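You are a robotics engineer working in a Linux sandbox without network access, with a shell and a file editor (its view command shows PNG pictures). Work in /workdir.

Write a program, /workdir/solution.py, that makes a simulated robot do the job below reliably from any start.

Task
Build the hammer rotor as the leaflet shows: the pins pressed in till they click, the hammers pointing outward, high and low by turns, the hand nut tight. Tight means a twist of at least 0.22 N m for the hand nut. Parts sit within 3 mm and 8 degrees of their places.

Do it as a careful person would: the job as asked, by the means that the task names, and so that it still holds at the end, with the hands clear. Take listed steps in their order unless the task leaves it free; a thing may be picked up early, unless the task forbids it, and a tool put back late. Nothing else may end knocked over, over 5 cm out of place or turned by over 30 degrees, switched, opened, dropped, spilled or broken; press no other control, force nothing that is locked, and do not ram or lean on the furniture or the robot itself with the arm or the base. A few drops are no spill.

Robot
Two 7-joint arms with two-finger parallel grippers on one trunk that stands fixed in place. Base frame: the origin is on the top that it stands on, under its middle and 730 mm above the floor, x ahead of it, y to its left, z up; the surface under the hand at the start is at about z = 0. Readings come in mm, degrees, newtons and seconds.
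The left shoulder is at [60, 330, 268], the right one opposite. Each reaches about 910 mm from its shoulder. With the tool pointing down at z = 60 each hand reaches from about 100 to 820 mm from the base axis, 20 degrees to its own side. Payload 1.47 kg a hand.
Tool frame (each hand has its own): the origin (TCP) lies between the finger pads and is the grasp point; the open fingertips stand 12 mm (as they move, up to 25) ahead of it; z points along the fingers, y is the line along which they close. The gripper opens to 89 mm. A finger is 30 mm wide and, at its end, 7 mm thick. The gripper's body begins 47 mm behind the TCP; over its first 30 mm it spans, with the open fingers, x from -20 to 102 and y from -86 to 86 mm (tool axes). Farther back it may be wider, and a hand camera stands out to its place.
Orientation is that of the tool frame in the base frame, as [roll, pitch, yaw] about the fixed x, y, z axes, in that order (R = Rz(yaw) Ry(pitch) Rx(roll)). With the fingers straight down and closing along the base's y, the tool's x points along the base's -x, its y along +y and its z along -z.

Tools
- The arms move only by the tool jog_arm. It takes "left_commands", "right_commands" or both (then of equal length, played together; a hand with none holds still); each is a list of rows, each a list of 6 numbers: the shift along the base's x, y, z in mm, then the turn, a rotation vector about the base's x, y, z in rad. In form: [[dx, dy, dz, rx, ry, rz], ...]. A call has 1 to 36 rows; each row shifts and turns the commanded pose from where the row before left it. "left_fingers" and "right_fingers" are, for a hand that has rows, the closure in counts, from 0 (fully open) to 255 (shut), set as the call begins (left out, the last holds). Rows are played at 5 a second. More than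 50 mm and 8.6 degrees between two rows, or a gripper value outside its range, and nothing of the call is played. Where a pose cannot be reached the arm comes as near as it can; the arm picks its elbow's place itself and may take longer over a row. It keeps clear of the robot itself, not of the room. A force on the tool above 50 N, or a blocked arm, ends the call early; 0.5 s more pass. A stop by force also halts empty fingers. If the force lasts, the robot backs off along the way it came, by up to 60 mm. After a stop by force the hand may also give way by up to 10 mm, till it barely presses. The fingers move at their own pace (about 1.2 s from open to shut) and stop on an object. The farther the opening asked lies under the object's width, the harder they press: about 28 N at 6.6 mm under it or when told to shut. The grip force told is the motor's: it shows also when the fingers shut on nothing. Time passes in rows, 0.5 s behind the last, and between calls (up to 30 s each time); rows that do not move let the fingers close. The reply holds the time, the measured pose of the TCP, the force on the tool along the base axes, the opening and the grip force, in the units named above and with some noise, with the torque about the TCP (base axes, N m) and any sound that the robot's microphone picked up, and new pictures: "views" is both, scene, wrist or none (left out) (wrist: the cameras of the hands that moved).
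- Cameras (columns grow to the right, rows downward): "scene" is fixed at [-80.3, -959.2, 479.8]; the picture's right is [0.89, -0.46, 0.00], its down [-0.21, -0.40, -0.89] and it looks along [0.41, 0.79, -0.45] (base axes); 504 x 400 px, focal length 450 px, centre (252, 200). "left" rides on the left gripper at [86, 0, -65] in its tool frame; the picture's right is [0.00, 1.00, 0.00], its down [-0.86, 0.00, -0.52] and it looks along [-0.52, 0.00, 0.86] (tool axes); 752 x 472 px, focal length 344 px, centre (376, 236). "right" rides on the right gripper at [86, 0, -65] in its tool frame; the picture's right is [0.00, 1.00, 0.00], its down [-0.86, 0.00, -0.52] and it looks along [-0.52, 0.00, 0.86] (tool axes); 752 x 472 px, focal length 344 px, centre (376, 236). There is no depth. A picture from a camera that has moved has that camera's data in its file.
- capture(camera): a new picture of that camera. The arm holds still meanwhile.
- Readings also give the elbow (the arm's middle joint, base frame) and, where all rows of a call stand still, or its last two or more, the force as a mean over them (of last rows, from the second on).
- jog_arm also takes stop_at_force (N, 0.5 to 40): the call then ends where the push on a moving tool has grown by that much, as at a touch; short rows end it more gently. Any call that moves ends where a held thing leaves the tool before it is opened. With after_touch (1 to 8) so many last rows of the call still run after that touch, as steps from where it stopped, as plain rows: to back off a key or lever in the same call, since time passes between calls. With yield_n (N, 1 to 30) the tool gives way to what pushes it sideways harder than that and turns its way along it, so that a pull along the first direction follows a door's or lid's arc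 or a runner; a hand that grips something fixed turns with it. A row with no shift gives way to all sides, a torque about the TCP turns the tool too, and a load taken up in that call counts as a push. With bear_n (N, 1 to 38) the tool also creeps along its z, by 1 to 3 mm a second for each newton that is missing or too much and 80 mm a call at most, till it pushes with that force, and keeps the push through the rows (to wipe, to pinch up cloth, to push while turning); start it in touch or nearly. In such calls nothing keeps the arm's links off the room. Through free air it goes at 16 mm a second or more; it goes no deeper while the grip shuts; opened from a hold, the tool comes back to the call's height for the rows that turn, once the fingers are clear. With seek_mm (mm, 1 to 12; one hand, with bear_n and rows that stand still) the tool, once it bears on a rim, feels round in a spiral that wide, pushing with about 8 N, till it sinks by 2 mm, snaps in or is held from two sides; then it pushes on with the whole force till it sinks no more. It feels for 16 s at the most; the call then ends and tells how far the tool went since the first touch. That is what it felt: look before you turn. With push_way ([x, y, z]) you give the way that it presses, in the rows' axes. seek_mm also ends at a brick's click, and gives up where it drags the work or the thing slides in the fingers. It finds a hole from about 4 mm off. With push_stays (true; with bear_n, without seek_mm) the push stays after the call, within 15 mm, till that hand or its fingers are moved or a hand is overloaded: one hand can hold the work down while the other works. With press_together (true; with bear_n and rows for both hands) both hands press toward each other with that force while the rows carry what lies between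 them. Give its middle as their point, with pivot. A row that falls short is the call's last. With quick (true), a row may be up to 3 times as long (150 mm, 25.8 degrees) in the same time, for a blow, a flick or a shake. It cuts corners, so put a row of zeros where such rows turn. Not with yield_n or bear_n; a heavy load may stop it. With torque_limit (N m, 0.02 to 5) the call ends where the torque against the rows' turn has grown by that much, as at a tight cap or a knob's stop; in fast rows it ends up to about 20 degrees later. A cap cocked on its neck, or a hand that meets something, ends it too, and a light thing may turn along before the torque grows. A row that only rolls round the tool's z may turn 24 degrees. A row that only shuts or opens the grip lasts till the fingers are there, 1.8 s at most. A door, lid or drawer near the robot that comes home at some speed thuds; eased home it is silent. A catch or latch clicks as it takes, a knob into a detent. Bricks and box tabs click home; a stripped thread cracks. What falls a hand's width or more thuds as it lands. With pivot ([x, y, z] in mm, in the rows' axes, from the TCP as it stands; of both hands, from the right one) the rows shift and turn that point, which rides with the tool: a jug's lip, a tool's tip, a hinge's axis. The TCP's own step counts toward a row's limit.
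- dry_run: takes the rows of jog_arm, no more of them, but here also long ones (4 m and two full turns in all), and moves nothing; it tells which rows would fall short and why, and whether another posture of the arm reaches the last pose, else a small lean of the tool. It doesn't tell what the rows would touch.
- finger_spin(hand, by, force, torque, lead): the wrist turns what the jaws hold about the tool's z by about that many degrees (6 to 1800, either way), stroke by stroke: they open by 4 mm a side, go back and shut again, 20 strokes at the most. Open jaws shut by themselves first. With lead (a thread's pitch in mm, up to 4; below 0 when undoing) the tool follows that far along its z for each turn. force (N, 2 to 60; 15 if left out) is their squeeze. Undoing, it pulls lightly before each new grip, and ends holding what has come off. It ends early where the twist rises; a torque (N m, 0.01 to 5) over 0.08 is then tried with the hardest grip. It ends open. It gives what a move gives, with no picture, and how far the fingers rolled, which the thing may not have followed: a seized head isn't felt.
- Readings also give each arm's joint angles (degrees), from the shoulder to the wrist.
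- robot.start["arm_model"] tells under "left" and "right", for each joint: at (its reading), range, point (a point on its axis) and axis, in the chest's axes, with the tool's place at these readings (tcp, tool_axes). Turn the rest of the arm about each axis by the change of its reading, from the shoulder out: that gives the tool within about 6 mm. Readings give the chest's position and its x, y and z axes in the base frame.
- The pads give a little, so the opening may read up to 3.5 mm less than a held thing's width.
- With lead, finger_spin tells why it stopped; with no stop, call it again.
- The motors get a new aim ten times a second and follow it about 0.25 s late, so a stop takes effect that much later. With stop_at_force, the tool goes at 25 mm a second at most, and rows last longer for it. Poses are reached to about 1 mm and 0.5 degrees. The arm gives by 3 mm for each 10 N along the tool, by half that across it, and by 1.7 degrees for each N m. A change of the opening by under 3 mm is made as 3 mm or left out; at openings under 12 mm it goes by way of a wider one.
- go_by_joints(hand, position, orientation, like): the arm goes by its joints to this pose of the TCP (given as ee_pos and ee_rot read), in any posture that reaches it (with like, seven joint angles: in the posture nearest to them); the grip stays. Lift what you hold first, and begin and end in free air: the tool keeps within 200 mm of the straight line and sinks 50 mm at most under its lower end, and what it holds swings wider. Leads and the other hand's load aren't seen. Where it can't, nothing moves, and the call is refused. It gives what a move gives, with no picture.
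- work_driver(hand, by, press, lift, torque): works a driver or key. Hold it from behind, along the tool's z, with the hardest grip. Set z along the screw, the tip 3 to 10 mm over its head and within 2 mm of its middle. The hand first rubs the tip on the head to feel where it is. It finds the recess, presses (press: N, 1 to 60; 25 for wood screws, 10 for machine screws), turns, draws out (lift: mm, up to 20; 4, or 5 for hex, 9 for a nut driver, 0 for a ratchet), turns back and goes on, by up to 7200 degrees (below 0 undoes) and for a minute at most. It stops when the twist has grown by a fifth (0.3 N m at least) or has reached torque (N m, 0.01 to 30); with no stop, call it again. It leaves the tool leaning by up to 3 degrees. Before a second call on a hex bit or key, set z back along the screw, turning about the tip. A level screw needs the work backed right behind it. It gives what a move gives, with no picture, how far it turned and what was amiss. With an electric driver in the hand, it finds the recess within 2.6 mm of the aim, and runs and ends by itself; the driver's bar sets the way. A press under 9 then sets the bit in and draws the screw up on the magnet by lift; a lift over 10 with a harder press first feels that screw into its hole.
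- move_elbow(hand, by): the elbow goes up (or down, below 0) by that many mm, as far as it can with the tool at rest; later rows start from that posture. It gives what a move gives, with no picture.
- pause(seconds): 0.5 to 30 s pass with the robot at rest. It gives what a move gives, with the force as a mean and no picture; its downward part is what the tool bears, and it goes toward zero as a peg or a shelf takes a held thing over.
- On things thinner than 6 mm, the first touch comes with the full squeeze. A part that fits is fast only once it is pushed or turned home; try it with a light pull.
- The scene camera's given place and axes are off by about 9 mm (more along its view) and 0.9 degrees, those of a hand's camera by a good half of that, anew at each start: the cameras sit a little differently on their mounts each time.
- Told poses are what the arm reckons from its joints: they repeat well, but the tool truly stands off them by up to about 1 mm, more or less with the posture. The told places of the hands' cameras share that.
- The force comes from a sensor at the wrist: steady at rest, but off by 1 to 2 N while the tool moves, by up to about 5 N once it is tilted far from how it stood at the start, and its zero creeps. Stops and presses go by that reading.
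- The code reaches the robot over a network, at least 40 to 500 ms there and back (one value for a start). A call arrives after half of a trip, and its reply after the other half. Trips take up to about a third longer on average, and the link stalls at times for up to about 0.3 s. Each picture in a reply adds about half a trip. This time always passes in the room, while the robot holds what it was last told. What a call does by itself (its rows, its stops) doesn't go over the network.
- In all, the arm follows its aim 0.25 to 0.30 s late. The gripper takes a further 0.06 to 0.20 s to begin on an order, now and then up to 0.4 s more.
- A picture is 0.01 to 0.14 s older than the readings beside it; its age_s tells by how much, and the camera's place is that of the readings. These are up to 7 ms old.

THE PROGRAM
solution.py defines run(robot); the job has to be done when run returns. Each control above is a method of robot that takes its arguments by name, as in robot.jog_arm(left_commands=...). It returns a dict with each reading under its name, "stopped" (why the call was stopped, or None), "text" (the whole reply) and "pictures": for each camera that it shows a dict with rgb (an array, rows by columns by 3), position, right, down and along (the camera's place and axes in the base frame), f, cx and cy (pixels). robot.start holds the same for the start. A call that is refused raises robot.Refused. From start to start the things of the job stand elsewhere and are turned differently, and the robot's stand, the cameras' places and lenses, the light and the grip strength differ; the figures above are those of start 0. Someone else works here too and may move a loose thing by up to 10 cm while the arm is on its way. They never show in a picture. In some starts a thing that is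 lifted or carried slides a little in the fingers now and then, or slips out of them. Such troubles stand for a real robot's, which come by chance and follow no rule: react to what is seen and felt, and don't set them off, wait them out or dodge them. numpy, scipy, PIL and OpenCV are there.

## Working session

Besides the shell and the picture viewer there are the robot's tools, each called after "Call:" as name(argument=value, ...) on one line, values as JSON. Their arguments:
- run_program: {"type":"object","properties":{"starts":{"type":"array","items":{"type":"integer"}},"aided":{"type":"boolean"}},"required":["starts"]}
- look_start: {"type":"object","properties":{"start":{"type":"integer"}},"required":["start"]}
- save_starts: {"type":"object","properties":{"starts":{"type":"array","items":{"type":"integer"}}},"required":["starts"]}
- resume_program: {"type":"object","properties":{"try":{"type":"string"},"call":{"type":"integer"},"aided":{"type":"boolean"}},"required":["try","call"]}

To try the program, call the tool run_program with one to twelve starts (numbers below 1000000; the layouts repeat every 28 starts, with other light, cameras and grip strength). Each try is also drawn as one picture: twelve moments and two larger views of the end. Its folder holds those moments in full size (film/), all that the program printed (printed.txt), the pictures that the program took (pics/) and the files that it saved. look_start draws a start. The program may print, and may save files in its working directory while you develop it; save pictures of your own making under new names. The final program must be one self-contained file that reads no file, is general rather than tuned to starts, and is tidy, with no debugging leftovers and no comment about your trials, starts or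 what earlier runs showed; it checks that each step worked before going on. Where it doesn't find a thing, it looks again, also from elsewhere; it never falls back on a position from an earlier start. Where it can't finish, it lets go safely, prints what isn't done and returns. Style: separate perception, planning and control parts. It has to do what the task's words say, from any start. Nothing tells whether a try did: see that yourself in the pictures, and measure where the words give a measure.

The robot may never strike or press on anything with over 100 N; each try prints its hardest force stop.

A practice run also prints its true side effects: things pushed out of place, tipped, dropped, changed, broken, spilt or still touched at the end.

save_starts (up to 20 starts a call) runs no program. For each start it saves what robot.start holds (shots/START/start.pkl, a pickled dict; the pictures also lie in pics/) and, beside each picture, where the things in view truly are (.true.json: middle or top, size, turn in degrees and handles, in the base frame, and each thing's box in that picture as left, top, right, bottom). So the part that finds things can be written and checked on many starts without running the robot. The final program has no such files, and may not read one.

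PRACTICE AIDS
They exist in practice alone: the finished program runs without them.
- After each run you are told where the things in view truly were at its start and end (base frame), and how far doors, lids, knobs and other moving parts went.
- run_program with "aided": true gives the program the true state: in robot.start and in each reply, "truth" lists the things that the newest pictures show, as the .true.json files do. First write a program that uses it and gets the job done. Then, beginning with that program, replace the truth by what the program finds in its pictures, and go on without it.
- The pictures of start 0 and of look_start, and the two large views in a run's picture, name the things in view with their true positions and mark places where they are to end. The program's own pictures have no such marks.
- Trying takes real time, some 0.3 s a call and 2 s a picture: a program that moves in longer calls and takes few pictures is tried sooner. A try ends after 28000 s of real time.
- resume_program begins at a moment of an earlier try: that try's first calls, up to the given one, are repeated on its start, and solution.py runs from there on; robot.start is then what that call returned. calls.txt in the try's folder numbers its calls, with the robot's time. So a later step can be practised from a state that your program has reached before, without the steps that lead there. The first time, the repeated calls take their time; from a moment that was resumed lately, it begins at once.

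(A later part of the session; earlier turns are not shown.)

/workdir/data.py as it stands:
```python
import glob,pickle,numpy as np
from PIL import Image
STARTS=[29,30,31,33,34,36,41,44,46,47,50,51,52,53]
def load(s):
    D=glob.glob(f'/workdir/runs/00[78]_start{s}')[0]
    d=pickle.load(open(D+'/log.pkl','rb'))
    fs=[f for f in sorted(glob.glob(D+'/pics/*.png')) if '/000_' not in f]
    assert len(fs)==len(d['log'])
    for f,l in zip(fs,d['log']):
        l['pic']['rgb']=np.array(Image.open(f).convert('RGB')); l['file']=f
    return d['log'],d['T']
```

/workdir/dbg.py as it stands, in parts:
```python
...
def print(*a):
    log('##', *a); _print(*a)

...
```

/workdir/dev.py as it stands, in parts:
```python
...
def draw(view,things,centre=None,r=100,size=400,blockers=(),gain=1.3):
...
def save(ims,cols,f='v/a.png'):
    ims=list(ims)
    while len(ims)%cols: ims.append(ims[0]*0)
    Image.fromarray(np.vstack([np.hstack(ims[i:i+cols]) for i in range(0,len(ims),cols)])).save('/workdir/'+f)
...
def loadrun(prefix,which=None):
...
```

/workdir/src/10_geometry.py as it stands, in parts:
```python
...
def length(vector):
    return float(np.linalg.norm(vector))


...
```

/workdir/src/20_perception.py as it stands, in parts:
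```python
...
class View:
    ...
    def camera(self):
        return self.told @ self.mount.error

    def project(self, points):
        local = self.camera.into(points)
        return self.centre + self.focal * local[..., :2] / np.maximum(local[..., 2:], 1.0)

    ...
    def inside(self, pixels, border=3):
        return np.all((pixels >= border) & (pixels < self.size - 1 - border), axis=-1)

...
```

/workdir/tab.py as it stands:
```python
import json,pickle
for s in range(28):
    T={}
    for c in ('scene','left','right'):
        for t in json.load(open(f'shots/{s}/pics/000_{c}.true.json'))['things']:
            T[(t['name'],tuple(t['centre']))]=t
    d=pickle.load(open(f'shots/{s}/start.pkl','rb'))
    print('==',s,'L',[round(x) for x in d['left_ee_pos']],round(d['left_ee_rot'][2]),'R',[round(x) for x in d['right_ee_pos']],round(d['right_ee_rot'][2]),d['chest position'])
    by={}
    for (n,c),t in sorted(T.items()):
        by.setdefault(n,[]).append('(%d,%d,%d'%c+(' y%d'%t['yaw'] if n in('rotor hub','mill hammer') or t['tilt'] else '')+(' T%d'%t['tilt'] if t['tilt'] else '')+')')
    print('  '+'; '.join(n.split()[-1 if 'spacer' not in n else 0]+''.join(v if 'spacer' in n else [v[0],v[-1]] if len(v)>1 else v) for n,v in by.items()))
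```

```bash
cd /workdir && cat src/50_job*
```

```text
# ======================================================================================
# The job: looking round, and building the rotor step by step
# ======================================================================================

TABLE = ((0, -800), (960, 800))
ATTEMPTS = 5


class Lookout:
    """Keeps the world up to date by taking the hand cameras to where they see it."""

    def __init__(self, crew):
        self.crew, self.world = crew, crew.world

    def survey(self, second_look=False):
        return [view for hand in sorted(self.crew.hands, key=lambda hand: hand.parked)
                for view in self.crew.look_from(hand, survey_poses(hand.kinematics, second_look))]

    def look_round(self, hand, point, distance=300, count=3, skew=0):
        return self.crew.look_from(hand, plan_views(self.world, hand.kinematics, point, distance, count, skew=skew))

    def calibrate(self, hand):
        """Finds the true mount of a hand camera from views of the bare hub."""
        rotor = self.world.rotor
        for _ in range(3):
            point = rotor.pose.p + 40 * UP
            views = self.look_round(hand, point, 350, 2, 25) + self.look_round(hand, point, 225, 3, -25)
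            if len(views) >= 3 and (pose := calibrate(views, rotor.pose)):
                rotor.pose = pose
                return
            rotor.pose = find_hub(views[-2:]) or rotor.pose
        raise Mishap(f"the {hand.side} camera does not see the hub well")

    def get_bearings(self):
        world = self.world
        for hand in self.crew.hands:
            self.crew.unwind(hand)
        views = self.survey()
        if not (hub := find_hub(views) or find_hub(self.survey(second_look=True))):
            raise Mishap("the rotor hub is not to be seen")
        world.rotor = Thing(world.rotor_shape(), hub)
        world.fixtures = world.body + find_leaflet(Survey(views, *TABLE))
        for hand in sorted(self.crew.hands, key=lambda hand: hand.parked):
            self.calibrate(hand)
        self.take_stock(views if length(world.rotor.pose.p - hub.p) < 30 else self.survey())

    def take_stock(self, views):
        """Finds everything in the views, and looks again from elsewhere if something is missing."""
        self.read_table(views)
        if any(map(self.world.missing, PART_COUNTS)):
            self.read_table(views + self.survey(second_look=True))

    def read_table(self, views):
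        world = self.world
        world.survey = survey = Survey(views, *TABLE)
        world.fixtures = world.body + find_boards(survey) + find_leaflet(survey)
        if (fit := find_rotor(survey, world.rotor)).quality > SEEN:
            world.rotor.pose = fit.pose
        world.parts = []
        for thorough, shape in itertools.product((False, True), PART_COUNTS):
            if wanted := world.missing(shape):
                world.parts += find_parts(survey, shape, world.fixtures, world.parts + [world.rotor], wanted, thorough)

    def rotor_is_there(self, views, blockers=()):
        """Corrects the rotor's pose from the views; False if they do not show it about there."""
        fit = track(views, self.world.rotor, blockers)
        if fit.quality > SEEN and fit.points > 100:
            self.world.rotor.pose = fit.pose
            return True
        return False

    def look_for_rotor(self, hand):
        """Finds the rotor from several sides; returns those views."""
        rotor = self.world.rotor
        views = self.look_round(hand, rotor.pose.p + 40 * UP, 310)
        fit = find_rotor(Survey(views, rotor.pose.p[:2] - 200, rotor.pose.p[:2] + 200), rotor) if views else Fit(rotor.pose)
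        if fit.quality < SEEN:
            raise Mishap("the rotor is not where it was")
        rotor.pose = fit.pose
        return views

    def is_seated(self, views, seat):
        """Whether the views show a part on that seat; if so, it counts as part of the rotor from now on."""
        fit = find_seated(views, self.world, seat)
        off = fit.pose.p - (swung(seat, wrap(fit.pose.yaw - seat.pose.yaw), 4) if seat.shape is HAMMER else seat.pose).p
        if fit.quality < SEEN or length(off[:2]) > 3 or not -3 < off[2] < 3.5 + NUT_TRAVEL * (seat.shape is NUT):
            return False
        self.world.mount(seat, {HAMMER: fit.pose, NUT: seat.pose.raised(off[2])}.get(seat.shape, seat.pose))
        return True

    def check_seat(self, hand, seat):
        """Makes sure, from where the hand is or else from all round, that a part sits on its seat."""
        views = [hand.look()]
        if not (self.rotor_is_there(views, [Thing(seat.shape, self.world.rotor.pose @ seat.pose)])
                and self.is_seated(views, seat)):
            views = self.look_for_rotor(hand)
            if not self.is_seated(views, seat):
                raise Mishap("it is not to be seen on its seat")
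        self.watch_hammers(views)

    def watch_hammers(self, views):
        for seat in [seat for seat in self.world.mounted if seat.shape is HAMMER]:
            fit = find_seated(views, self.world, seat)
            if fit.quality > 0.45 and fit.points > 40:
                self.world.mount(seat, fit.pose)


class Job:
    def __init__(self, robot):
        self.crew = Crew(robot)
        self.hands, self.world = self.crew.hands, self.crew.world
        self.lookout = Lookout(self.crew)
        self.seats = [seat for step in leaflet_steps() for seat in step]
        self.clicked = set()
        self.tight = False

    def take(self, hand, part, grasp):
        """Picks up a part from over it; False if it has moved, so that the grasp must be planned anew."""
        fit = track([hand.look()], part, self.world.things([part]))
        if fit.quality < SEEN:
            raise Mishap(f"the {part.shape.name} is not where it was")
        tool, part.pose = fit.pose @ part.pose.inverse() @ grasp.tool, fit.pose
        if length(tool.p - grasp.tool.p) > 3.5:
            return False
        grip(hand, tool, grasp.width)
        self.world.parts.remove(part)
        place = hand.pose.into((tool @ grasp.inhand).p) * [1, 0, 1]
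        hand.load, hand.load_width = Thing(part.shape, Pose(place, grasp.inhand.R)), grasp.width
        if not hand.move(hand.aim.raised(30), 8) or not hand.load:
            raise Mishap(f"the {part.shape.name} did not come up in the fingers")
        return True

    def set_down(self, hand):
        """Puts the load on a free spot, upright if the grasp allows it."""
        load = hand.load
        for tool in itertools.islice(plan_set_down(self.world, hand.kinematics, load, hand.load_width, hand.aim), 12):
            if self.crew.go(hand, tool.raised(30), onward=[tool]):
                if load.shape is PIN and (tool @ load.pose).tilt < 45:
                    lower_onto(hand, tool, SOCKETS.top - BOARD_TOP, 6)
                else:
                    hand.feel_to(tool.raised(-4), 4, 12)
                release(hand, 40)
                pose = side_up(load.shape, tool @ load.pose)
                if pose.R[2, 2] > 0.7:
                    pose = upright(*pose.p[:2], support_height(pose.p, self.world.fixtures) - load.shape.bottom, pose.yaw)
                self.world.parts.append(Thing(load.shape, pose))
                return
        raise Mishap(f"there is no room to set the {load.shape.name} down")

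    def go_to_part(self, seat):
        """Takes a hand over the handiest part for a seat; returns hand, part, grasp, and whether it suits the seat."""
        world = self.world
        parts = sorted(world.loose(seat.shape), key=lambda part: part.pose.tilt + length(part.pose.p - world.rotor.pose.p) / 100)
        for suits, part in itertools.product((True, False), parts):
            plans = plan_fetch(world, self.hands, part, seat) if suits else plan_restage(world, self.hands, part)
            for hand, grasp in itertools.islice(plans, 8):
                if self.crew.go(hand, grasp.hover, grasp.opening, [grasp.tool, grasp.tool.raised(30)]):
                    return hand, part, grasp, suits
        raise Mishap(f"no {seat.shape.name} {'can be reached' if parts else 'is to be seen'}")

    def fetch(self, seat):
        """Returns a hand that holds a part for the seat; a part that lies badly is first set down better."""
        for _ in range(6):
            hand, part, grasp, suits = self.go_to_part(seat)
            if self.take(hand, part, grasp):
                if suits:
                    return hand
                self.set_down(hand)
        raise Mishap(f"no {seat.shape.name} could be taken the right way up")

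    def line_up(self, hand, seat):
        """Brings the load over its seat, as the camera sees both; returns the tool pose that seats it."""
        world = self.world
        for _ in range(4):
            load = hand.load
            spin = load and choose_spin(world, hand.kinematics, seat, load.pose, hand.angles[6])
            planned = spin is not None and tool_at_seat(world, seat, spin, load.pose)
            if not planned or not self.crew.go(hand, over_seat(planned, seat), onward=[planned]):
                raise Mishap("the hand cannot bring it to its seat")
            view = hand.look()
            fit = find_load(view, load, [world.rotor])
            if not hand.load or fit.quality < SEEN:
                raise Mishap("it does not lie in the fingers as it did")
            load.pose = fit.pose
            if not self.lookout.rotor_is_there([view], hand.held()):
                self.lookout.look_for_rotor(hand)
            elif length(((tool := tool_at_seat(world, seat, spin, load.pose)).p - planned.p)[:2]) < 3:
                return tool
        raise Mishap("the part and its seat do not stay in line")

    def put_on(self, hand, seat):
        """Lowers the load onto its seat and lets go of it there."""
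        rest, enough = {NUT: (NUT_TRAVEL, 1.6), PIN: (2, 4)}.get(seat.shape, (0, 6))
        for _ in range(3):
            tool = self.line_up(hand, seat)
            hand.heard_click = False
            if lower_onto(hand, tool.raised(rest), entry_height(seat) - rest, enough) or not hand.load:
                break
            hand.feel_to(hand.aim.at_height(over_seat(tool, seat).p[2]), 12, 25)
        else:
            raise Mishap("it does not go onto its seat")
        if hand.load and seat.shape is PIN and not hand.heard_click:
            hand.feel_to(hand.aim.raised(-12), 14, 6)
        if hand.load and seat.shape is NUT:
            self.start_thread(hand)
        release(hand, max(140 - hand.pose.p[2], 35))
        if hand.heard_click:
            self.clicked.add(seat)

    def start_thread(self, hand):
        """Turns the held nut about the shaft as far as the wrist allows, so that its thread catches."""
        hub, poses = self.world.rotor.pose, []
        for angle in range(8, 200, 8):
            pose = hub @ upright(0, 0, -NUT_PITCH * angle / 360, -angle) @ hub.inverse() @ hand.aim
            if (hand.kinematics.posture(pose, self.world.fixtures) is None
                    or gap(Thing(hand_shape(hand.opening + 10), pose), self.world.fixtures) < 15):
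                break
            poses.append(pose)
        hand.play(poses, torque_limit=0.15)

    def fill(self, seat):
        if seat not in self.world.mounted:
            hand = self.fetch(seat)
            self.put_on(hand, seat)
            self.lookout.check_seat(hand, seat)
        if seat.shape is PIN and seat not in self.clicked:
            self.press_home(seat)
        self.point_hammers()

    def press_home(self, seat):
        top = self.world.rotor.pose.out(seat.pose.p + PIN.top * UP)
        for hand in sorted(self.hands, key=lambda hand: hand.parked):
            tool = Pose(top + 64 * UP, about_z(hand.aim.yaw + 180) @ FINGERS_DOWN)
            hand.heard_click = False
            if (length(hand.pose.p - tool.p) < 10 or self.crew.go(hand, tool)) and press_pin(hand, top):
                self.clicked.add(seat)
                return
        raise Mishap("it does not click home")

    def point_hammers(self):
        """Swings each hammer that has turned on its pin outward again."""
        for seat in [seat for seat in self.world.mounted if seat.shape is HAMMER]:
            for attempt in itertools.count():
                if abs(wrap(self.world.mounted[seat].yaw - seat.pose.yaw)) < (5 if attempt < 3 else 7.5):
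                    break
                if attempt == 3:
                    raise Mishap(f"{seat.label} does not point outward")
                self.swing_hammer(seat)

    def swing_hammer(self, seat):
        for hand in self.crew.nearest_first(self.world.rotor.pose.p):
            arc = plan_swing(self.world, hand.kinematics, seat)
            if arc and self.crew.go(hand, arc[0].at_height(150), 38, arc[::len(arc) - 1]):
                if not hand.feel_to(arc[0], 5, 25):
                    hand.set_opening(GRIPS[HAMMER][0] + 2.5)
                    hand.play(arc[1:], stop_at_force=10)
                    hand.set_opening(38)
                hand.move(hand.aim.at_height(150))
                self.lookout.check_seat(hand, seat)
                return

    def tighten(self, seat):
        """Screws the nut down until it withstands the twist, and looks whether it lies on the washer."""
        world = self.world
        for hand in self.crew.nearest_first(world.rotor.pose.p):
            tool, stroke = plan_stroke(world, hand.kinematics, world.rotor.pose @ world.mounted[seat])
            onward = [screwed(tool, angle) for angle in np.linspace(0, stroke, 4)]
            if stroke >= 70 and self.crew.go(hand, tool.raised(35), GRIPS[NUT][0] + 14, onward):
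                break
        else:
            raise Mishap("no hand can turn it")
        before = world.rotor.pose
        if not self.lookout.rotor_is_there([hand.look()]):
            raise Mishap("the rotor is not where it was")
        tool = tool.shifted(world.rotor.pose.p - before.p)
        grip(hand, tool, GRIPS[NUT][0])
        twist = screw_down(hand, tool, stroke, world.mounted[seat].p[2] - seat.pose.p[2] + 3)
        hand.move(hand.aim.raised(35))
        world.mount(seat, seat.pose)
        views = self.lookout.look_for_rotor(hand)
        self.lookout.watch_hammers(views)
        if not self.lookout.is_seated(views, seat) or world.mounted[seat].p[2] > seat.pose.p[2] + 2.5:
            raise Mishap("it does not lie on the washer")
        if twist < TIGHT:
            raise Mishap(f"it withstood only {twist:.2f} N m")
        self.tight = True
        print(f"The hand nut withstood {twist:.2f} N m.")

    def finish(self, seat):
        if not self.tight:
            self.tighten(seat)
        self.point_hammers()

    def recover(self):
        """Frees the hands and looks at everything afresh, closely where the trouble was."""
        hand = min(self.hands, key=lambda hand: hand.parked)
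        place = hand.pose.at_height(20).p
        if hand.load:
            self.set_down(hand)
        if all(hand.mount.known for hand in self.hands):
            self.lookout.take_stock(self.lookout.look_round(hand, place) + self.lookout.survey())

    def persist(self, label, step, *arguments):
        """Does a step, and after a mishap tries it again from a fresh look at things."""
        for attempt in range(ATTEMPTS):
            try:
                if attempt:
                    self.recover()
                return step(*arguments)
            except Mishap as mishap:
                print(f"{label}: {mishap}")
        raise Mishap(f"Gave up at: {label}")

    def build(self):
        self.persist("first look", self.lookout.get_bearings)
        for seat in self.seats:
            self.persist(seat.label, self.fill, seat)
        self.persist("tightening the hand nut", self.finish, self.seats[-1])

    def clear_hands(self):
        """Lets go of anything held where it cannot fall, and takes the arms out of the way."""
        for hand in self.hands:
            with suppress(Mishap):
                if hand.load:
                    self.set_down(hand)
            with suppress(Mishap):
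                if hand.load:
                    hand.feel_to(hand.aim.at_height(0), 4, 25)
                    release(hand, 40)
                self.crew.park(hand)

    def undone(self):
        return ([f"{seat.label} is not on the rotor" for seat in self.seats if seat not in self.world.mounted]
                + [f"{seat.label} has not clicked" for seat in self.world.mounted
                   if seat.shape is PIN and seat not in self.clicked]
                + ["the hand nut is not tight"] * (not self.tight))


def run(robot):
    job = Job(robot)
    try:
        job.build()
        print("The rotor is built.")
    except Mishap as mishap:
        print(mishap, *job.undone(), sep="\nNot done: ")
    finally:
        job.clear_hands()
```

```bash
cd /workdir && cat dev.py dbg.py full.py mk.py lg t10.py; ls runs; python3 tab.py | head -80
```

```text
import glob,sys,time
from data import *
for f in sorted(glob.glob('/workdir/src/*.py')): exec(compile(open(f).read(),f,'exec'),globals())
np.set_printoptions(precision=2,suppress=True,linewidth=200)
def mkview(l,mounts):
    h=l['h']; r=l['read']
    return View(l['pic'],mounts[h],Pose(np.array(r[h+'_ee_pos']),Rotation.from_euler('xyz',r[h+'_ee_rot'],degrees=True).as_matrix()),r[h+'_grip_width'])
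def draw(view,things,centre=None,r=100,size=400,blockers=(),gain=1.3):
    if centre is None: c=np.array([376,236]); w,h=376,236; k=size/752
    else: c=view.project(np.array(centre,float)).round(); w=h=r; k=size/(2*r)
    M=np.array([[k,0,-k*(c[0]-w)],[0,k,-k*(c[1]-h)]],float)
    im=cv2.warpAffine(np.clip(view.rgb*gain,0,255).astype('uint8'),M,(int(2*w*k),int(2*h*k)),flags=cv2.INTER_CUBIC)
    for t in things:
        _,px,_=view.outline(t.shape,t.pose,[b for b in blockers if b is not t])
        for p in px@M[:,:2].T+M[:,2]: cv2.circle(im,tuple(np.round(p).astype(int).tolist()),1 if k>1.5 else 0,(0,255,0),-1)
    return im
def save(ims,cols,f='v/a.png'):
    ims=list(ims)
    while len(ims)%cols: ims.append(ims[0]*0)
    Image.fromarray(np.vstack([np.hstack(ims[i:i+cols]) for i in range(0,len(ims),cols)])).save('/workdir/'+f)
def loadcal(s):
    import os
    L,T=load(s); M={h:Mount() for h in('left','right')}
    for l in L: l['v']=mkview(l,M)
    f=f'/workdir/v/cal{s}.pkl'
    if os.path.exists(f):
        for h,(p,R,k) in pickle.load(open(f,'rb')).items(): M[h].error=Pose(p,R); M[h].known=k
    else:
        for h in M:
            ls=[l for l in L if l['tag']=='calib' and l['h']==h]
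            t=[t for t in ls[-1]['truth'] if t['name']=='rotor hub'][0]
            ls=[l for l in ls if l['truth'][0]['centre']==t['centre']]
            g=upright(*t['centre'][:2],0,t['yaw'])
            ls+=[l for l in L if l['tag']=='survey' and l['h']==h and l['truth'][0]['centre']==t['centre'] and len(l['v'].outline(HUB,g)[0])>220 and hub_in_view(l['v'],g).quality>.6]
            t0=time.time(); p=calibrate([l['v'] for l in ls],upright(*t['centre'][:2],0,t['yaw']))
            if p is None: print(s,h,len(ls),M[h].error.p,np.degrees(rotvec_of(M[h].error.R)),None if p is None else (p.p[:2]-t['centre'][:2],round(wrap(p.yaw-t['yaw']),2),np.array([judge([l['v']],HUB,p).quality for l in ls])),round(time.time()-t0,1))
        pickle.dump({h:(M[h].error.p,M[h].error.R,M[h].known) for h in M},open(f,'wb'))
    return L,T
SH={'hammer pin':PIN,'long spacer':LONG,'short spacer':SHORT,'mill hammer':HAMMER,'rotor disc':DISC,'rotor washer':WASHER,'hand nut':NUT,'rotor hub':HUB}
def world(s):
    N={v.name:v for v in globals().values() if isinstance(v,Shape)}
    return [Thing(N[n],Pose(p,R)) for n,p,R in pickle.load(open(f'/workdir/v/world{s}.pkl','rb'))]
def loadrun(prefix,which=None):
    D=sorted(glob.glob(f'/workdir/runs/{prefix}*'))[-1]
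    R=pickle.load(open(D+'/rec.pkl','rb'))['rec']; V=[r for r in R if r['tag']=='view']
    fs=[f for f in sorted(glob.glob(D+'/pics/*.png')) if '/000_' not in f][-len(V):]
    N={v.name:v for v in globals().values() if isinstance(v,Shape)}
    P=lambda p,R: Pose(np.array(p),np.array(R)); t=lambda x: Thing(N[x[0]],P(*x[1:]))
    M={h:Mount() for h in('left','right')}
    for h in M: p,Rm,k,*_=R[-1]['state']['hands'][h]; M[h].error=P(p,Rm); M[h].known=k
    out={}
    for r,f in zip(V,fs):
        if which is not None and r['n'] not in which: continue
        r['pic']['rgb']=np.array(Image.open(f).convert('RGB')); v=View(r['pic'],M[r['side']],Pose(*r['tool']),r['opening']); d=r['state']
        v.side=r['side']; v.file=f; v.parts=[t(x) for x in d['parts']]; v.fixtures=[t(x) for x in d['fixtures']]
        v.rotor=Thing(Group('rotor',[t(x) for x in d['members']]),P(*d['rotor'][1:])) if d['rotor'] else None
        l=d['hands'][v.side][4]; v.load=l and Thing(N[l[0]],v.tool@P(*l[1:])); v.things=[x for x in v.parts+v.fixtures[3:]+[v.rotor,v.load] if x]
        out[r['n']]=v
    return out


# ---- development harness ----
import pickle, time, base64, traceback, re
np.set_printoptions(precision=2, suppress=True, linewidth=200)
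_SHAPES = {v.name: v for v in list(globals().values()) if isinstance(v, Shape)}
_LOG = open('log.txt', 'w')
_print = print
def log(*a):
    _print(*a, file=_LOG, flush=True)
def print(*a):
    log('##', *a); _print(*a)

class Logged:
    def __init__(self, robot):
        self._r, self.start, self.Refused, self.n = robot, robot.start, robot.Refused, 0
    def __getattr__(self, name):
        f = getattr(self._r, name)
        def call(**kw):
            r = f(**kw); self.n += 1
            if r.get('pictures') and 'truth' in r: _TRUTH[:] = r['truth']
            side = kw.get('hand') or ('left' if 'left_commands' in kw else 'right' if 'right_commands' in kw else self.__dict__.get('last', 'left'))
            self.last = side
            args = {k: (len(v) if 'commands' in k else v) for k, v in kw.items() if k not in ('like', 'position', 'orientation')}
            if name == 'dry_run':
                if 'fall short' in r['text']: log(self.n, name, args, r['text'][:400])
            else:
                extra = [l for l in r['text'].split('\n') if not re.match(r'(time|left_|right_|chest|left joints|right joints)', l)]
                log(self.n, 't%.0f cpu%.0f' % (r.get('time', -1), time.process_time()), name, args, r.get(side + '_ee_pos'), r.get(side + '_ee_rot'), 'F', r.get(side + '_force'), 'T', r.get(side + '_torque'),
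                    'w', r.get(side + '_grip_width'), r.get(side + '_finger_force'), 'q', np.round(r.get(side + '_joint angles')).astype(int).tolist(), 'ez%d' % r[side + '_elbow'][2], 'STOP' if r['stopped'] else '', '|', ' '.join(extra).replace("; the commanded pose now lies on the row's line, as far along as the tool got", '').replace('the force on the tool changed by as much as was asked', 'asked force')[:500])
            return r
        return call

def dump(job):
    w = job.world
    t = lambda x: (x.shape.name, x.pose.p.tolist(), x.pose.R.tolist())
    return dict(fixtures=[t(x) for x in w.fixtures], parts=[t(x) for x in w.parts], rotor=t(w.rotor) if w.rotor else None,
                members=[t(x) for x in w.rotor.shape.members] if w.rotor else [],
                mounted={s.label: (p.p.tolist(), p.R.tolist()) for s, p in w.mounted.items()}, clicked=[s.label for s in job.clicked], tight=job.tight,
                hands={h.side: (h.mount.error.p.tolist(), h.mount.error.R.tolist(), h.mount.known, h.parked, t(h.load) if h.load else None, h.load_width) for h in job.hands})

class _Bare:
    def is_bare(self, p, r): return 150 < p[0] < 620

def restore(job, d):
    w = job.world
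    P = lambda p, R: Pose(np.array(p), np.array(R))
    t = lambda x: Thing(_SHAPES[x[0]], P(*x[1:]))
    w.fixtures, w.parts = [t(x) for x in d['fixtures']], [t(x) for x in d['parts']]
    S = {s.label: s for s in job.seats}
    w.mounted = {S[k]: P(*v) for k, v in d['mounted'].items()}
    w.rotor = Thing(w.rotor_shape(), P(*d['rotor'][1:])) if d['rotor'] else None
    w.survey = _Bare()
    job.clicked, job.tight = {S[k] for k in d['clicked']}, d['tight']
    for h in job.hands:
        p, R, k, parked, load, h.load_width = d['hands'][h.side]
        h.mount.error, h.mount.known, h.parked, h.load = P(p, R), k, parked, t(load) if load else None

_REC = []
_TRUTH = []
def mark(job, tag=''):
    _REC.append(dict(n=job.hands[0].robot.n, tag=tag, state=dump(job)))
    log('== mark', job.hands[0].robot.n, tag, 'cpu%.0f wall%.0f' % (time.process_time(), time.time() - _T0))
_T0 = time.time()

def spy(name, after, owner=None):
    f = getattr(owner, name) if owner else globals()[name]
    def g(*a, **k):
        r = f(*a, **k)
        try: after(r, *a, **k)
        except Exception: log(traceback.format_exc())
        return r
    setattr(owner, name, g) if owner else globals().__setitem__(name, g)
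def _d(a, b): return '%s %s' % ((a.p - b.p).round(1), np.degrees(rotvec_of(a.R @ b.R.T)).round(1))
def _q(f): return 'q%.2f n%d' % (f.quality, f.points)
def _true(name, p):
    c = [t for t in _TRUTH if t['name'].endswith(name)]
    if not c: return ''
    t = min(c, key=lambda t: length(np.array(t['centre']) - p))
    return 'TRUE-est %s y%s T%s' % ((np.array(t['centre']) - p).round(1), t.get('yaw'), t.get('tilt'))
spy('track', lambda r, v, t, *a, **k: log('  # track', t.shape.name, _d(r.pose, t.pose), _q(r), _true('hub' if t.shape.name == 'rotor' else t.shape.name, r.pose.p + 53 * UP * (t.shape.name == 'rotor'))))
spy('find_load', lambda r, v, l, *a: log('  # load', _d(r.pose, l.pose), _q(r), _true(l.shape.name, (v.tool @ r.pose).p)))
spy('find_seated', lambda r, v, w, s: log('  # seated', s.label, _d(s.pose.inverse() @ r.pose, upright(0, 0, 0)), _q(r)))
spy('find_rotor', lambda r, s, t: log('  # find_rotor', _d(r.pose, t.pose), _q(r)))
spy('find_hub', lambda r, v: log('  # find_hub', r and r.p))
spy('calibrate', lambda r, v, g: log('  # calibrate', len(v), r and _d(r, g), v[0].mount.error.p, [round(judge([x], HUB, r or g).quality, 2) for x in v]))
spy('find_parts', lambda r, s, sh, fx, o, wanted, th=False: log('  # parts', sh.name, wanted, th, *['%s T%d %s;' % (p.pose.p.round(), p.pose.tilt, _q(judge(s.views_of(p.pose.p, fx), sh, p.pose, fx + o))) for p in r]))
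spy('read_table', lambda r, lo, v: log('  # fixtures', [(t.shape.name, t.pose.p.round().tolist(), round(t.pose.yaw)) for t in lo.world.fixtures[3:]]), Lookout)
spy('go_to_part', lambda r, j, s: log('  # plan', s.label, r[0].side, r[1].pose.p.round(), 'T%d' % r[1].pose.tilt, 'direct' if r[3] else 'RESTAGE', 'lean%d' % r[2].tool.tilt, r[2].inhand.p, 'cost%.1f' % r[2].cost), Job)
spy('lower_onto', lambda r, h, t, e, n: log('  # lowered', r, (h.pose.p - t.p).round(1), 'entry', round(e, 1)))
spy('persist', lambda r, j, label, *a: mark(j, 'done ' + label), Job)
spy('fetch', lambda r, j, s: mark(j, 'holding ' + s.label), Job)
spy('set_down', lambda r, j, h: mark(j, 'set down'), Job)
_recover = Job.recover
def _rec(job): mark(job, 'recover'); _recover(job)
Job.recover = _rec

def run(robot):
    robot = Logged(robot)
    robot.n = OFFSET
    job = Job(robot)
    init = View.__init__
    def recording(self, picture, mount, tool, opening):
        init(self, picture, mount, tool, opening)
        _REC.append(dict(n=robot.n, tag='view', side=[h.side for h in job.hands if h.mount is mount][0], pic={k: v for k, v in picture.items() if k != 'rgb'},
                         tool=(tool.p, tool.R), opening=opening, state=dump(job), truth=list(_TRUTH)))
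    View.__init__ = recording
    try:
        if STATE:
            restore(job, STATE); job.lookout.get_bearings = lambda: None
        main(job)
    except Exception:
        print(traceback.format_exc())
    mark(job, 'end')
    import resource; log('maxrss', resource.getrusage(resource.RUSAGE_SELF).ru_maxrss // 1024)
    pickle.dump(dict(rec=_REC, start={**{k: v for k, v in robot.start.items() if k != 'pictures'}, 'arm_model': ARM_MODEL or robot.start['arm_model']}), open('rec.pkl', 'wb'))
def main(job):
    try:
        job.build(); print('built')
    except Mishap as m:
        print(m, job.undone())
    job.clear_hands()
"""mk.py final | mk.py exp.py [run_folder call]  -> solution.py"""
import sys,glob,pickle
s=''.join(open(f).read() for f in sorted(glob.glob('/workdir/src/*.py')))
if sys.argv[1]!='final':
    st=arm=None; off=0
    if len(sys.argv)>2:
        R=pickle.load(open(glob.glob(f'/workdir/runs/{sys.argv[2]}*')[0]+'/rec.pkl','rb')); off=int(sys.argv[3])
        r=[r for r in R['rec'] if r['n']<=off][-1]; st=r['state']; print('state',r['n'],r['tag']); arm=R['start']['arm_model']
        s=s.replace('robot.start["arm_model"]','ARM_MODEL')
    s+=open('/workdir/dbg.py').read()+'\nSTATE = %r\nARM_MODEL = %r\nOFFSET = %d\n'%(st,arm,off)+open(sys.argv[1]).read()
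open('/workdir/solution.py','w').write(s); compile(s,'s','exec')
#!/bin/bash
# lg [run-prefix] : compact log of a run (default newest)
d=$(ls -d /workdir/runs/${1}* | tail -1)
sed -E "s/ cpu[0-9]+//; s/'(left|right)_commands': /\1 /; s/'(left|right)_fingers': /f/; s/jog_arm //; s/ q \[[^]]*\]//; s/'//g; s/, / /g" $d/log.txt
from dev import *
V=loadrun('019_start5',[219,415,348,225,228]); print(V.keys())
V1=loadrun('019_start1',[376,383])
ims=[]
for v in list(V.values())+list(V1.values()):
    ims.append(draw(v,v.things,size=640))
save(ims,2)
003_start25
004_start0
005_start0
006_start0
007_start29
007_start53
008_start30
008_start31
008_start33
008_start34
008_start36
008_start41
008_start44
008_start46
008_start47
008_start50
008_start51
008_start52
009_start0
010_start0
011_start0
012_start0
013_start0
014_start0
015_start0
016_start0
017_start0
018_start0
019_start1
019_start2
019_start5
== 0 L [382, 86, 354] 180 R [557, -320, 250] 180 [-0.1, 0.1, 268.2]
  pin(453,126,43)(456,237,43); long(326,252,23)(410,260,23)(491,157,23)(512,58,23); hammer(283,-556,19 y-1)(291,-388,19 y-3); disc(441,-402,20); hub(386,-169,53 y-69); washer(393,-548,17); short(248,52,13)(290,71,13)
== 1 L [421, 193, 260] 180 R [446, -126, 274] 180 [0.0, 0.0, 268.1]
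  pin(450,166,43)(450,334,43); nut(480,-434,16); long(394,297,23)(416,141,23)(488,190,23)(508,245,23); disc(366,-269,20); hub(364,-111,53 y111); washer(356,-421,17); short(184,151,5)(203,338,10 y-86 T90)(288,176,13)(293,376,10 y-146 T35)
== 2 L [415, 204, 318] -180 R [434, -161, 249] -180 [-0.1, 0.1, 268.0]
  pin(450,116,43)(450,284,43); long(365,338,10 y12 T90)(388,284,23)(489,218,23)(543,289,10 y90 T90); hammer(274,-333,19 y4)(286,-500,19 y6); disc(394,-293,20); hub(406,-124,53 y84); washer(394,-479,17); short(296,301,13)
== 3 L [411, 213, 251] 180 R [362, -149, 339] 180 [0.0, 0.2, 268.0]
  pin(450,334,43); long(416,168,23)(514,343,23)(531,168,10 y-96 T90)(533,273,10 y-98 T90); hammer(223,-273,19 y4)(236,-440,19 y6); disc(345,-314,20); hub(359,-87,53 y43); washer(344,-418,17); short(209,324,10 y59 T37)(237,194,13)(250,136,13)(284,201,13)
== 4 L [427, 180, 306] -180 R [401, -231, 295] 180 [-0.2, -0.0, 268.2]
  pin(450,284,43); long(328,290,23)(402,310,23)(489,190,23)(546,115,10 y82 T90); hammer(257,-341,19 y12)(291,-505,19 y14); disc(390,-278,20); hub(437,-86,53 y-84); washer(395,-469,17); short(122,86,5)(233,200,13)(252,142,13)(275,87,13)
== 5 L [390, 39, 282] -180 R [230, -692, 276] -180 [0.0, 0.1, 268.0]
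  pin(450,134,43); long(339,-95,10 y-5 T90)(416,154,23)(504,-11,23)(504,73,23); hammer(225,-495,19 y10)(254,-661,19 y12); disc(344,-452,20); hub(336,-295,53 y-178); washer(360,-628,17); short(178,-64,5)(210,87,10 y113 T41)(225,154,13)(269,179,9 y23 T27)
== 6 L [391, 507, 340] 180 R [461, 30, 274] -180 [-0.1, 0.1, 268.1]
  pin(450,478,43)(450,534,43); long(351,383,23)(367,539,23)(517,580,15)(537,384,10 y-94 T90); hammer(253,-174,19 y-9)(268,-63,19 y-8); disc(423,-45,20 y-58 T8); hub(396,207,53 y-27); washer(356,-230,17); short(166,388,5)(248,542,13)(258,496,13)(300,354,13)
== 7 L [397, 238, 308] -180 R [364, -146, 330] -180 [0.0, -0.0, 268.0]
  pin(400,334,43); long(266,158,23)(348,252,23)(365,301,23)(482,337,10 y-91 T90); hammer(221,-294,19 y7)(241,-461,19 y9); disc(402,-320,20); hub(301,-103,53 y-30); washer(348,-434,17); short(131,166,5)(175,248,13)(184,318,13)(245,286,13)
== 8 L [431, 168, 282] -180 R [398, -236, 325] -180 [-0.0, 0.1, 268.1]
  pin(450,234,43); long(400,146,23)(500,234,23)(513,194,23)(517,297,10 y-9 T90); hammer(280,-379,19 y4)(293,-546,19 y6); disc(390,-345,20); hub(374,-124,53 y-58); washer(401,-524,17); short(110,20,5)(206,85,9 y-80 T27)(226,125,13)(301,266,13)
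== 9 L [444, 130, 248] 180 R [350, -178, 328] 180 [-0.0, -0.0, 268.1]
  pin(450,234,43); long(320,227,23)(447,8,10 y0 T90)(512,240,23)(514,166,23); hammer(253,-527,19 y0)(260,-359,19 y-2); disc(412,-354,20); hub(351,-129,53 y-114); washer(364,-517,17); short(217,20,9 y-158 T25)(218,146,13)(252,211,13)(282,20,5)
== 10 L [525, 99, 275] -180 R [399, -234, 329] -180 [-0.3, -0.1, 268.0]
  pin(450,234,43); long(330,231,23)(407,185,23)(412,247,23)(495,74,23); hammer(219,-397,19 y10)(249,-563,19 y12); disc(340,-399,20); hub(378,-123,53 y-67); washer(355,-529,17); short(209,68,10 y130 T34)(217,185,13)(277,228,13)(291,47,13)
== 11 L [371, 124, 299] -180 R [441, -214, 319] 180 [0.0, 0.2, 268.1]
  pin(450,220,43)(454,164,43); long(320,241,23)(402,281,10 y175 T90)(482,209,23)(519,27,23); hammer(256,-384,19 y8)(281,-550,19 y10); disc(385,-343,20); hub(340,-94,53 y-13); washer(388,-520,17); short(184,89,5)(233,115,13)(289,156,13)
== 12 L [400, 232, 339] 180 R [449, -111, 251] 180 [-0.1, 0.1, 268.2]
  pin(450,334,43); long(411,207,23)(483,401,10 y179 T90)(512,301,23)(513,167,23); hammer(224,-292,19 y12)(258,-457,19 y14); disc(393,-236,20); hub(409,-74,53 y-96); washer(363,-420,17); short(209,360,10 y117 T38)(219,318,13)(277,156,13)(288,297,13)
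== 13 L [435, 158, 298] -180 R [429, -172, 248] -180 [-0.0, 0.1, 267.9]
  pin(450,334,43); long(386,264,23)(398,331,23)(401,154,23)(509,258,23); hammer(252,-431,19 y-11)(289,-267,19 y-13); disc(441,-322,20); hub(444,-95,53 y149); washer(362,-442,17); short(91,180,5)(118,121,5)(195,359,5)(298,117,10 y-5 T90)
== 14 L [382, 262, 308] 180 R [377, -106, 298] -180 [0.1, 0.2, 268.0]
  pin(450,334,43); long(343,203,23)(378,402,10 y-4 T90)(402,168,23)(545,143,10 y-89 T90); hammer(271,-267,19 y1)(274,-435,19 y3); disc(438,-257,20); hub(440,-74,53 y45); washer(384,-419,17); short(126,140,5)(208,251,10 y70 T32)(236,296,13)(306,376,10 y-115 T39)
== 15 L [375, 113, 328] -180 R [401, -233, 314] 180 [0.3, 0.1, 267.9]
  pin(450,178,43)(450,234,43); long(326,257,23)(360,214,23)(496,233,23)(538,67,10 y-91 T90); hammer(259,-499,19 y-6)(284,-333,19 y-8); disc(437,-339,20); hub(379,-170,53 y-38); washer(370,-501,17); short(118,186,5)(180,122,5)(283,257,13)
== 16 L [528, 15, 283] -180 R [205, -703, 314] 180 [-0.0, -0.0, 268.1]
  pin(450,134,43); long(346,-67,23)(351,168,23)(505,24,23)(541,152,10 y87 T90); hammer(237,-657,19 y2)(237,-489,19 y0); disc(362,-534,20); hub(350,-272,53 y-104); washer(347,-643,17); short(141,-1,5)(188,20,5)(265,-83,10 y-8 T90)(299,101,13)
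== 17 L [399, 235, 289] 180 R [386, -66, 356] 180 [0.1, 0.1, 268.0]
  pin(415,249,43)(415,305,43); long(361,202,23)(364,338,23)(448,123,23)(472,191,23); hammer(254,-401,19 y0)(260,-233,19 y-2); disc(434,-221,20); hub(419,-52,53 y-7); washer(364,-391,17); short(206,153,13)(208,207,13)(259,192,13)
== 18 L [397, 238, 316] -180 R [374, -115, 335] -180 [-0.0, 0.1, 267.8]
  pin(450,334,43); long(345,205,23)(426,111,10 y2 T90)(494,105,10 y-180 T90)(494,320,23); hammer(252,-270,19 y1)(257,-437,19 y3); disc(440,-250,20); hub(448,-25,53 y123); washer(366,-421,17); short(209,319,10 y23 T39)(225,161,13)(287,434,5)(307,125,10 y-178 T40)
== 19 L [426, 181, 309] -180 R [442, -138, 252] -180 [0.2, 0.0, 268.1]
  pin(400,334,43); long(438,288,23)(451,397,10 y2 T90)(460,104,10 y2 T90)(489,216,10 y-85 T90); hammer(230,-272,19 y1)(234,-440,19 y3); disc(407,-265,20); hub(410,-100,53 y-107); washer(344,-424,17); short(55,170,5)(113,205,5)(172,284,13)(253,327,13)
== 20 L [425, 181, 272] -180 R [346, -184, 333] -180 [0.0, 0.1, 268.2]
  pin(450,284,43); long(381,163,23)(382,259,23)(507,247,23)(545,92,10 y-96 T90); hammer(233,-301,19 y5)(248,-468,19 y7); disc(414,-276,20); hub(360,-93,53 y-102); washer(356,-444,17); short(96,180,5)(173,75,5)(224,235,13)(228,313,13)
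== 21 L [404, 514, 358] 180 R [389, 42, 304] 180 [0.1, 0.0, 267.9]
  pin(450,534,43); long(315,561,23)(329,343,23)(396,334,23)(495,377,23); hammer(279,-85,19 y4)(291,-252,19 y6); disc(454,-27,19 y-132 T7); hub(437,174,53 y99); washer(400,-231,17); short(219,380,13)(233,341,13)(234,446,13)(272,520,13)
== 22 L [415, 204, 284] -180 R [428, -176, 304] -180 [-0.1, 0.0, 267.9]
  pin(450,334,43); long(308,398,10 y6 T90)(365,265,23)(408,346,23)(414,152,23); hammer(232,-293,19 y3)(240,-461,19 y5); disc(381,-238,19 y58 T7); hub(452,-28,53 y-120); washer(350,-441,17); short(190,219,5)(203,153,10 y81 T90)(245,343,13)(277,284,13)
== 23 L [444, 131, 254] 180 R [390, -250, 335] -180 [0.1, 0.2, 268.2]
  pin(454,227,43); long(316,222,23)(320,178,23)(395,224,23)(468,108,23); hammer(233,-418,19 y16)(280,-579,19 y18); disc(397,-324,19 y-47 T8); hub(392,-87,53 y-131); washer(382,-534,17); short(219,110,13)(236,273,13)(253,208,13)(267,34,10 y-10 T90)
== 24 L [360, 154, 346] -180 R [406, -223, 286] 180 [0.1, 0.1, 267.9]
  pin(450,234,43); long(322,192,23)(434,-1,10 y-177 T90)(532,43,10 y84 T90)(542,264,10 y-82 T90); hammer(255,-376,19 y0)(256,-432,19 y-3); disc(400,-414,20); hub(355,-109,53 y-63); washer(366,-529,17); short(163,237,5)(174,28,5)(278,87,13)(284,172,13)
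== 25 L [418, 199, 273] -180 R [419, -197, 302] 180 [-0.1, -0.0, 268.0]
  pin(130,101,43)(185,106,43); long(111,24,23)(114,188,10 y-175 T90)(180,153,23)(311,-1,23); hammer(690,-110,19 y90)(858,-109,19 y92); disc(679,5,20); hub(482,26,53 y177); washer(843,1,17); short(189,-283,5)(252,-102,13)(296,-103,13)
== 26 L [362, 151, 333] -180 R [333, -206, 347] -180 [0.0, 0.1, 268.0]
  pin(456,220,43); long(323,228,23)(361,277,10 y173 T90)(430,96,23)(513,250,23); hammer(279,-541,19 y1)(283,-373,19 y-1); disc(455,-388,20); hub(399,-85,53 y-169); washer(390,-529,17); short(122,92,5)(181,63,5)(226,228,13)(281,120,13)
== 27 L [397, 238, 294] -180 R [446, -124, 285] 180 [-0.1, 0.3, 268.0]
  pin(462,120,43)(462,288,43); long(340,260,23)(353,315,23)(385,271,23)(421,176,23); hammer(284,-489,19 y2)(285,-321,19 y0); disc(430,-361,20); hub(385,-144,53 y-49); washer(394,-476,17); short(206,322,5)
```

```bash
cd /workdir && ./lg 019_start5 | grep -E "^( +#|##|==)" | cut -c1-260 | head -90; ls runs/019_start5; ls runs/019_start5/film
```

```text
  # find_hub [ 341.87 -305.1     0.  ]
  # calibrate 5 [-6.   9.3  0. ] [ 0.   0.  -0.1] [-4.64  2.51  1.  ] [0.73 0.64 0.66 0.64 0.71]
  # calibrate 5 [-0.6  0.6  0. ] [ 0.   0.  -0.2] [10.42  0.02 -6.84] [0.76 0.65 0.75 0.66 0.75]
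  # track rotor [-0.3 -0.1  0. ] [0.  0.  0.1] q0.65 n971 TRUE-est [1.  0.3 0. ] y-178.0 T0
  # find_rotor [-0.3 -0.1  0. ] [0.  0.  0.1] q0.65 n971
  # parts rotor disc 1 False [ 343. -452.   20.] T0 q0.60 n1629;
  # parts hammer 4 False [ 254. -660.   19.] T0 q0.67 n540; [ 244. -604.   19.] T0 q0.65 n517; [ 235. -549.   21.] T1 q0.64 n631; [ 225. -495.   19.] T0 q0.59 n675;
  # parts washer 1 False [ 360. -627.   17.] T0 q0.81 n307;
  # parts hand nut 1 False [ 434. -640.   16.] T0 q0.82 n364;
  # parts pin 4 False [450.  78.  43.] T0 q0.49 n374; [450. -34.  43.] T0 q0.48 n390; [450.  22.  43.] T0 q0.46 n371; [451. 134.  43.] T0 q0.45 n366;
  # parts short spacer 4 False [177. -63.   5.] T0 q0.73 n332; [269. 179.   7.] T26 q0.72 n330; [225. 154.  13.] T0 q0.70 n329; [210.  87.   9.] T42 q0.57 n331;
  # parts long spacer 4 False [504. -11.  23.] T0 q0.79 n409; [416. 154.  23.] T0 q0.79 n409; [504.  73.  23.] T0 q0.78 n405; [338. -95.  10.] T89 q0.64 n357;
  # fixtures [(board [366.0 50.0 0.0] 0) (sockets [366.0 50.0 0.0] 0) (board [329.0 -563.0 0.0] 10) (rails [329.0 -563.0 0.0] 10) (pedestal [329.0 -563.0 0.0] 10) (leaflet [567.0 -256.0 0.0] 2)]
== mark 86 done first look wall179
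  # plan pin 1 right [450. -34.  43.] T0 direct lean0 [ 0.    0.   32.04] cost0.0
  # track pin [-1.3  0.4  0. ] [ 0.  0. -0.] q0.65 n78 TRUE-est [  1.1 167.7   0. ] y-90.0 T0
== mark 92 holding pin 1 wall215
  # load [0. 0. 0.] [0. 0. 0.] q0.64 n76 TRUE-est [  73.6  427.5 -114.2] y-90.0 T0
  # track rotor [0.1 0.3 0. ] [0.  0.  0.2] q0.70 n265 TRUE-est [ 0.8 -0.   0. ] y-178.0 T0
  # lowered True [-0.3 -0.2  1.1] entry 10.0
  # track rotor [0.3 0.2 0. ] [ 0.   0.  -0.2] q0.66 n263 TRUE-est [ 0.5 -0.2  0. ] y-178.0 T0
  # seated pin 1 [ 0.7 -0.1  0.3] [ 0.3  1.7 -0. ] q0.64 n82
== mark 101 done pin 1 wall239
  # plan pin 2 right [450.  22.  43.] T0 direct lean0 [ 0.    0.   32.04] cost0.0
  # track pin [-1.   0.6  0. ] [0. 0. 0.] q0.64 n78 TRUE-est [  0.8 111.8   0. ] y-90.0 T0
== mark 107 holding pin 2 wall252
  # load [0. 0. 0.] [0. 0. 0.] q0.67 n76 TRUE-est [ 117.   387.3 -113.4] y-90.0 T0
  # track rotor [-0.2 -0.1  0. ] [ 0.   0.  -0.2] q0.65 n352 TRUE-est [ 0.7 -0.1  0. ] y-178.0 T0
  # lowered True [-0.  -0.3  1.7] entry 10.0
  # track rotor [-0.2 -0.1  0. ] [0.  0.  0.4] q0.66 n317 TRUE-est [ 0.9 -0.   0. ] y-178.0 T0
  # seated pin 2 [ 0.5 -0.5  0. ] [-0.1 -0.3  0. ] q0.64 n82
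== mark 117 done pin 2 wall278
  # plan pin 3 right [450.  78.  43.] T0 direct lean0 [ 0.    0.   32.04] cost0.0
  # track pin [-1.   0.2  0. ] [ 0.  0. -0.] q0.66 n78 TRUE-est [ 1.2 56.1  0. ] y-90.0 T0
== mark 123 holding pin 3 wall292
## pin 3: the right arm did not arrive: stopped in row 5 (right hand): the held thing left the tool; the commanded pose is now the measured one
== mark 125 recover wall296
  # track rotor [ 0.5 -0.7  0. ] [ 0.   0.  -0.4] q0.60 n1419 TRUE-est [0.3 0.6 0. ] y-178.0 T0
  # find_rotor [ 0.5 -0.7  0. ] [ 0.   0.  -0.4] q0.60 n1419
  # parts rotor disc 1 False [ 343. -453.   20.] T0 q0.64 n1631;
  # parts hammer 4 False [ 254. -661.   19.] T0 q0.68 n540; [ 225. -495.   19.] T0 q0.64 n675; [ 244. -605.   19.] T0 q0.64 n517; [ 235. -550.   19.] T0 q0.63 n640;
  # parts washer 1 False [ 360. -628.   17.] T0 q0.80 n310;
  # parts hand nut 1 False [ 434. -641.   16.] T0 q0.81 n364;
  # parts pin 2 False [451. 134.  42.] T2 q0.51 n390;
  # parts short spacer 4 False [225. 154.  13.] T0 q0.71 n329; [178. -64.   5.] T0 q0.69 n332; [269. 179.   8.] T25 q0.68 n331; [210.  87.   9.] T43 q0.57 n292;
  # parts long spacer 4 False [503. -11.  23.] T0 q0.84 n408; [416. 154.  23.] T0 q0.76 n409; [508.  65.  23.] T0 q0.69 n405; [338. -95.   9.] T89 q0.70 n343;
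  # parts pin 1 True [213. -13.  13.] T89 q0.49 n421;
  # fixtures [(board [365.0 49.0 0.0] 0) (sockets [365.0 49.0 0.0] 0) (board [329.0 -564.0 0.0] 10) (rails [329.0 -564.0 0.0] 10) (pedestal [329.0 -564.0 0.0] 10) (leaflet [568.0 -261.0 0.0] 1)]
  # plan pin 3 right [451. 134.  42.] T2 direct lean2 [ 0.   -0.   32.04] cost0.0
  # track pin [-1.2 -0.1  0. ] [-0.  -0.   3.2] q0.59 n78 TRUE-est [ 0.3 -0.1  1.2] y-90.0 T0
== mark 192 holding pin 3 wall466
  # load [0. 0. 0.] [0. 0. 0.] q0.63 n76 TRUE-est [ 1.1 -0.6  1.3] y-1.0 T1
  # track rotor [-0.5  0.5  0. ] [0.  0.  0.1] q0.72 n474 TRUE-est [0.8 0.2 0. ] y-178.0 T0
  # lowered True [ 1.2 -0.9  0.6] entry 10.0
  # track rotor [ 0.  -0.1  0. ] [0. 0. 0.] q0.71 n428 TRUE-est [0.8 0.3 0. ] y-178.0 T0
  # seated pin 3 [-0.   0.1 -2.3] [ 1.5  0.8 -0. ] q0.56 n80
== mark 216 done pin 3 wall544
  # plan pin 4 left [213. -13.  13.] T89 RESTAGE lean0 [-22.     0.    21.54] cost6.2
  # track pin [-1.8  0.7  0. ] [ 0.  -0.  -0.1] q0.47 n93 TRUE-est [  83.7 -285.8   29.1] y2.0 T3
## pin 4: the fingers closed to 0 mm instead of 10 mm
== mark 222 recover wall557
  # track rotor [ 0.1 -0.2  0. ] [0.  0.  0.4] q0.58 n1593 TRUE-est [0.7 0.5 0. ] y-178.0 T0
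  # find_rotor [ 0.1 -0.2  0. ] [0.  0.  0.4] q0.58 n1593
  # parts rotor disc 1 False [ 343. -452.   20.] T0 q0.63 n1630;
  # parts hammer 4 False [ 254. -660.   19.] T0 q0.66 n540; [ 244. -605.   19.] T0 q0.64 n517; [ 234. -550.   19.] T0 q0.60 n661; [ 225. -495.   19.] T0 q0.57 n675;
  # parts washer 1 False [ 360. -627.   17.] T0 q0.81 n308;
  # parts hand nut 1 False [ 434. -640.   16.] T0 q0.82 n365;
  # parts pin 1 False
  # parts short spacer 4 False [178. -64.   5.] T0 q0.77 n329; [226. 154.  13.] T0 q0.73 n332; [270. 179.   8.] T24 q0.67 n330; [210.  87.   9.] T41 q0.63 n330;
  # parts long spacer 4 False [504. -12.  23.] T0 q0.81 n408; [417. 153.  23.] T0 q0.76 n410; [509.  64.  23.] T0 q0.68 n406; [338. -95.   9.] T89 q0.67 n356;
  # parts pin 1 True [212.  10.   4.] T89 q0.52 n401;
  # fixtures [(board [365.0 49.0 0.0] 0) (sockets [365.0 49.0 0.0] 0) (board [329.0 -563.0 0.0] 10) (rails [329.0 -563.0 0.0] 10) (pedestal [329.0 -563.0 0.0] 10) (leaflet [567.0 -256.0 0.0] 2)]
## pin 4: no pin can be reached
== mark 284 recover wall696
  # track rotor [ 0.2 -0.5  0. ] [0. 0. 0.] q0.61 n1562 TRUE-est [0.5 1.  0. ] y-178.0 T0
  # find_rotor [ 0.2 -0.5  0. ] [0. 0. 0.] q0.61 n1562
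  # parts rotor disc 1 False [ 343. -453.   20.] T0 q0.63 n1553;
  # parts hammer 4 False [ 254. -660.   19.] T0 q0.67 n540; [ 244. -605.   19.] T0 q0.65 n517; [ 225. -495.   19.] T0 q0.63 n675; [ 235. -550.   19.] T0 q0.61 n639;
  # parts washer 1 False [ 360. -628.   17.] T0 q0.73 n387;
  # parts hand nut 1 False [ 434. -641.   16.] T0 q0.77 n456;
  # parts pin 1 False
  # parts short spacer 4 False [225. 154.  12.] T4 q0.76 n277; [178. -64.   5.] T0 q0.75 n330; [269. 179.   8.] T25 q0.68 n310; [210.  87.   9.] T43 q0.65 n331;
  # parts long spacer 4 False [504. -12.  23.] T0 q0.81 n378; [416. 154.  23.] T0 q0.78 n409; [508.  64.  21.] T1 q0.70 n366; [338. -95.   9.] T89 q0.64 n376;
  # parts pin 1 True [214.   5.  15.] T89 q0.47 n397;
  # fixtures [(board [365.0 48.0 0.0] 0) (sockets [365.0 48.0 0.0] 0) (board [330.0 -563.0 0.0] 10) (rails [330.0 -563.0 0.0] 10) (pedestal [330.0 -563.0 0.0] 10) (leaflet [567.0 -260.0 0.0] 2)]
  # plan pin 4 right [214.   5.  15.] T89 RESTAGE lean4 [-0.35  0.   14.77] cost5.1
  # track pin [ 0.6 -0.4  0. ] [ 0.  -0.  -0.6] q0.34 n70 TRUE-est [  80.7 -302.3   27.3] y2.0 T3
## pin 4: the pin is not where it was
== mark 348 recover wall903
  # track rotor [-0.2  0.5  0. ] [ 0.   0.  -0.2] q0.58 n1605 TRUE-est [0.6 0.5 0. ] y-178.0 T0
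calls.txt
film
film.png
log.txt
pics
printed.txt
rec.pkl
solution.py
00_0s.png
01_27s.png
02_67s.png
03_101s.png
04_133s.png
05_219s.png
06_273s.png
07_406s.png
08_504s.png
09_626s.png
10_888s.png
11_944s.png
```

```bash
cd /workdir && cat > t11.py <<'E'
from dev import *
V=loadrun('019_start5',list(range(125,190)))
print(V.keys())
ims=[]
P=np.array([480,60,15.])
vs=sorted([v for v in V.values() if v.inside(v.project(P),30)],key=lambda v:length(v.camera.p-P))[:6]
for v in vs:
    ims.append(draw(v,[],centre=P,r=130,size=520))
save(ims,3)
E
python3 t11.py
```

```text
dict_keys([128, 131, 134, 137, 140, 143, 146, 149, 152, 155, 158, 163, 166, 169, 172, 175, 178, 181, 184, 189])
```

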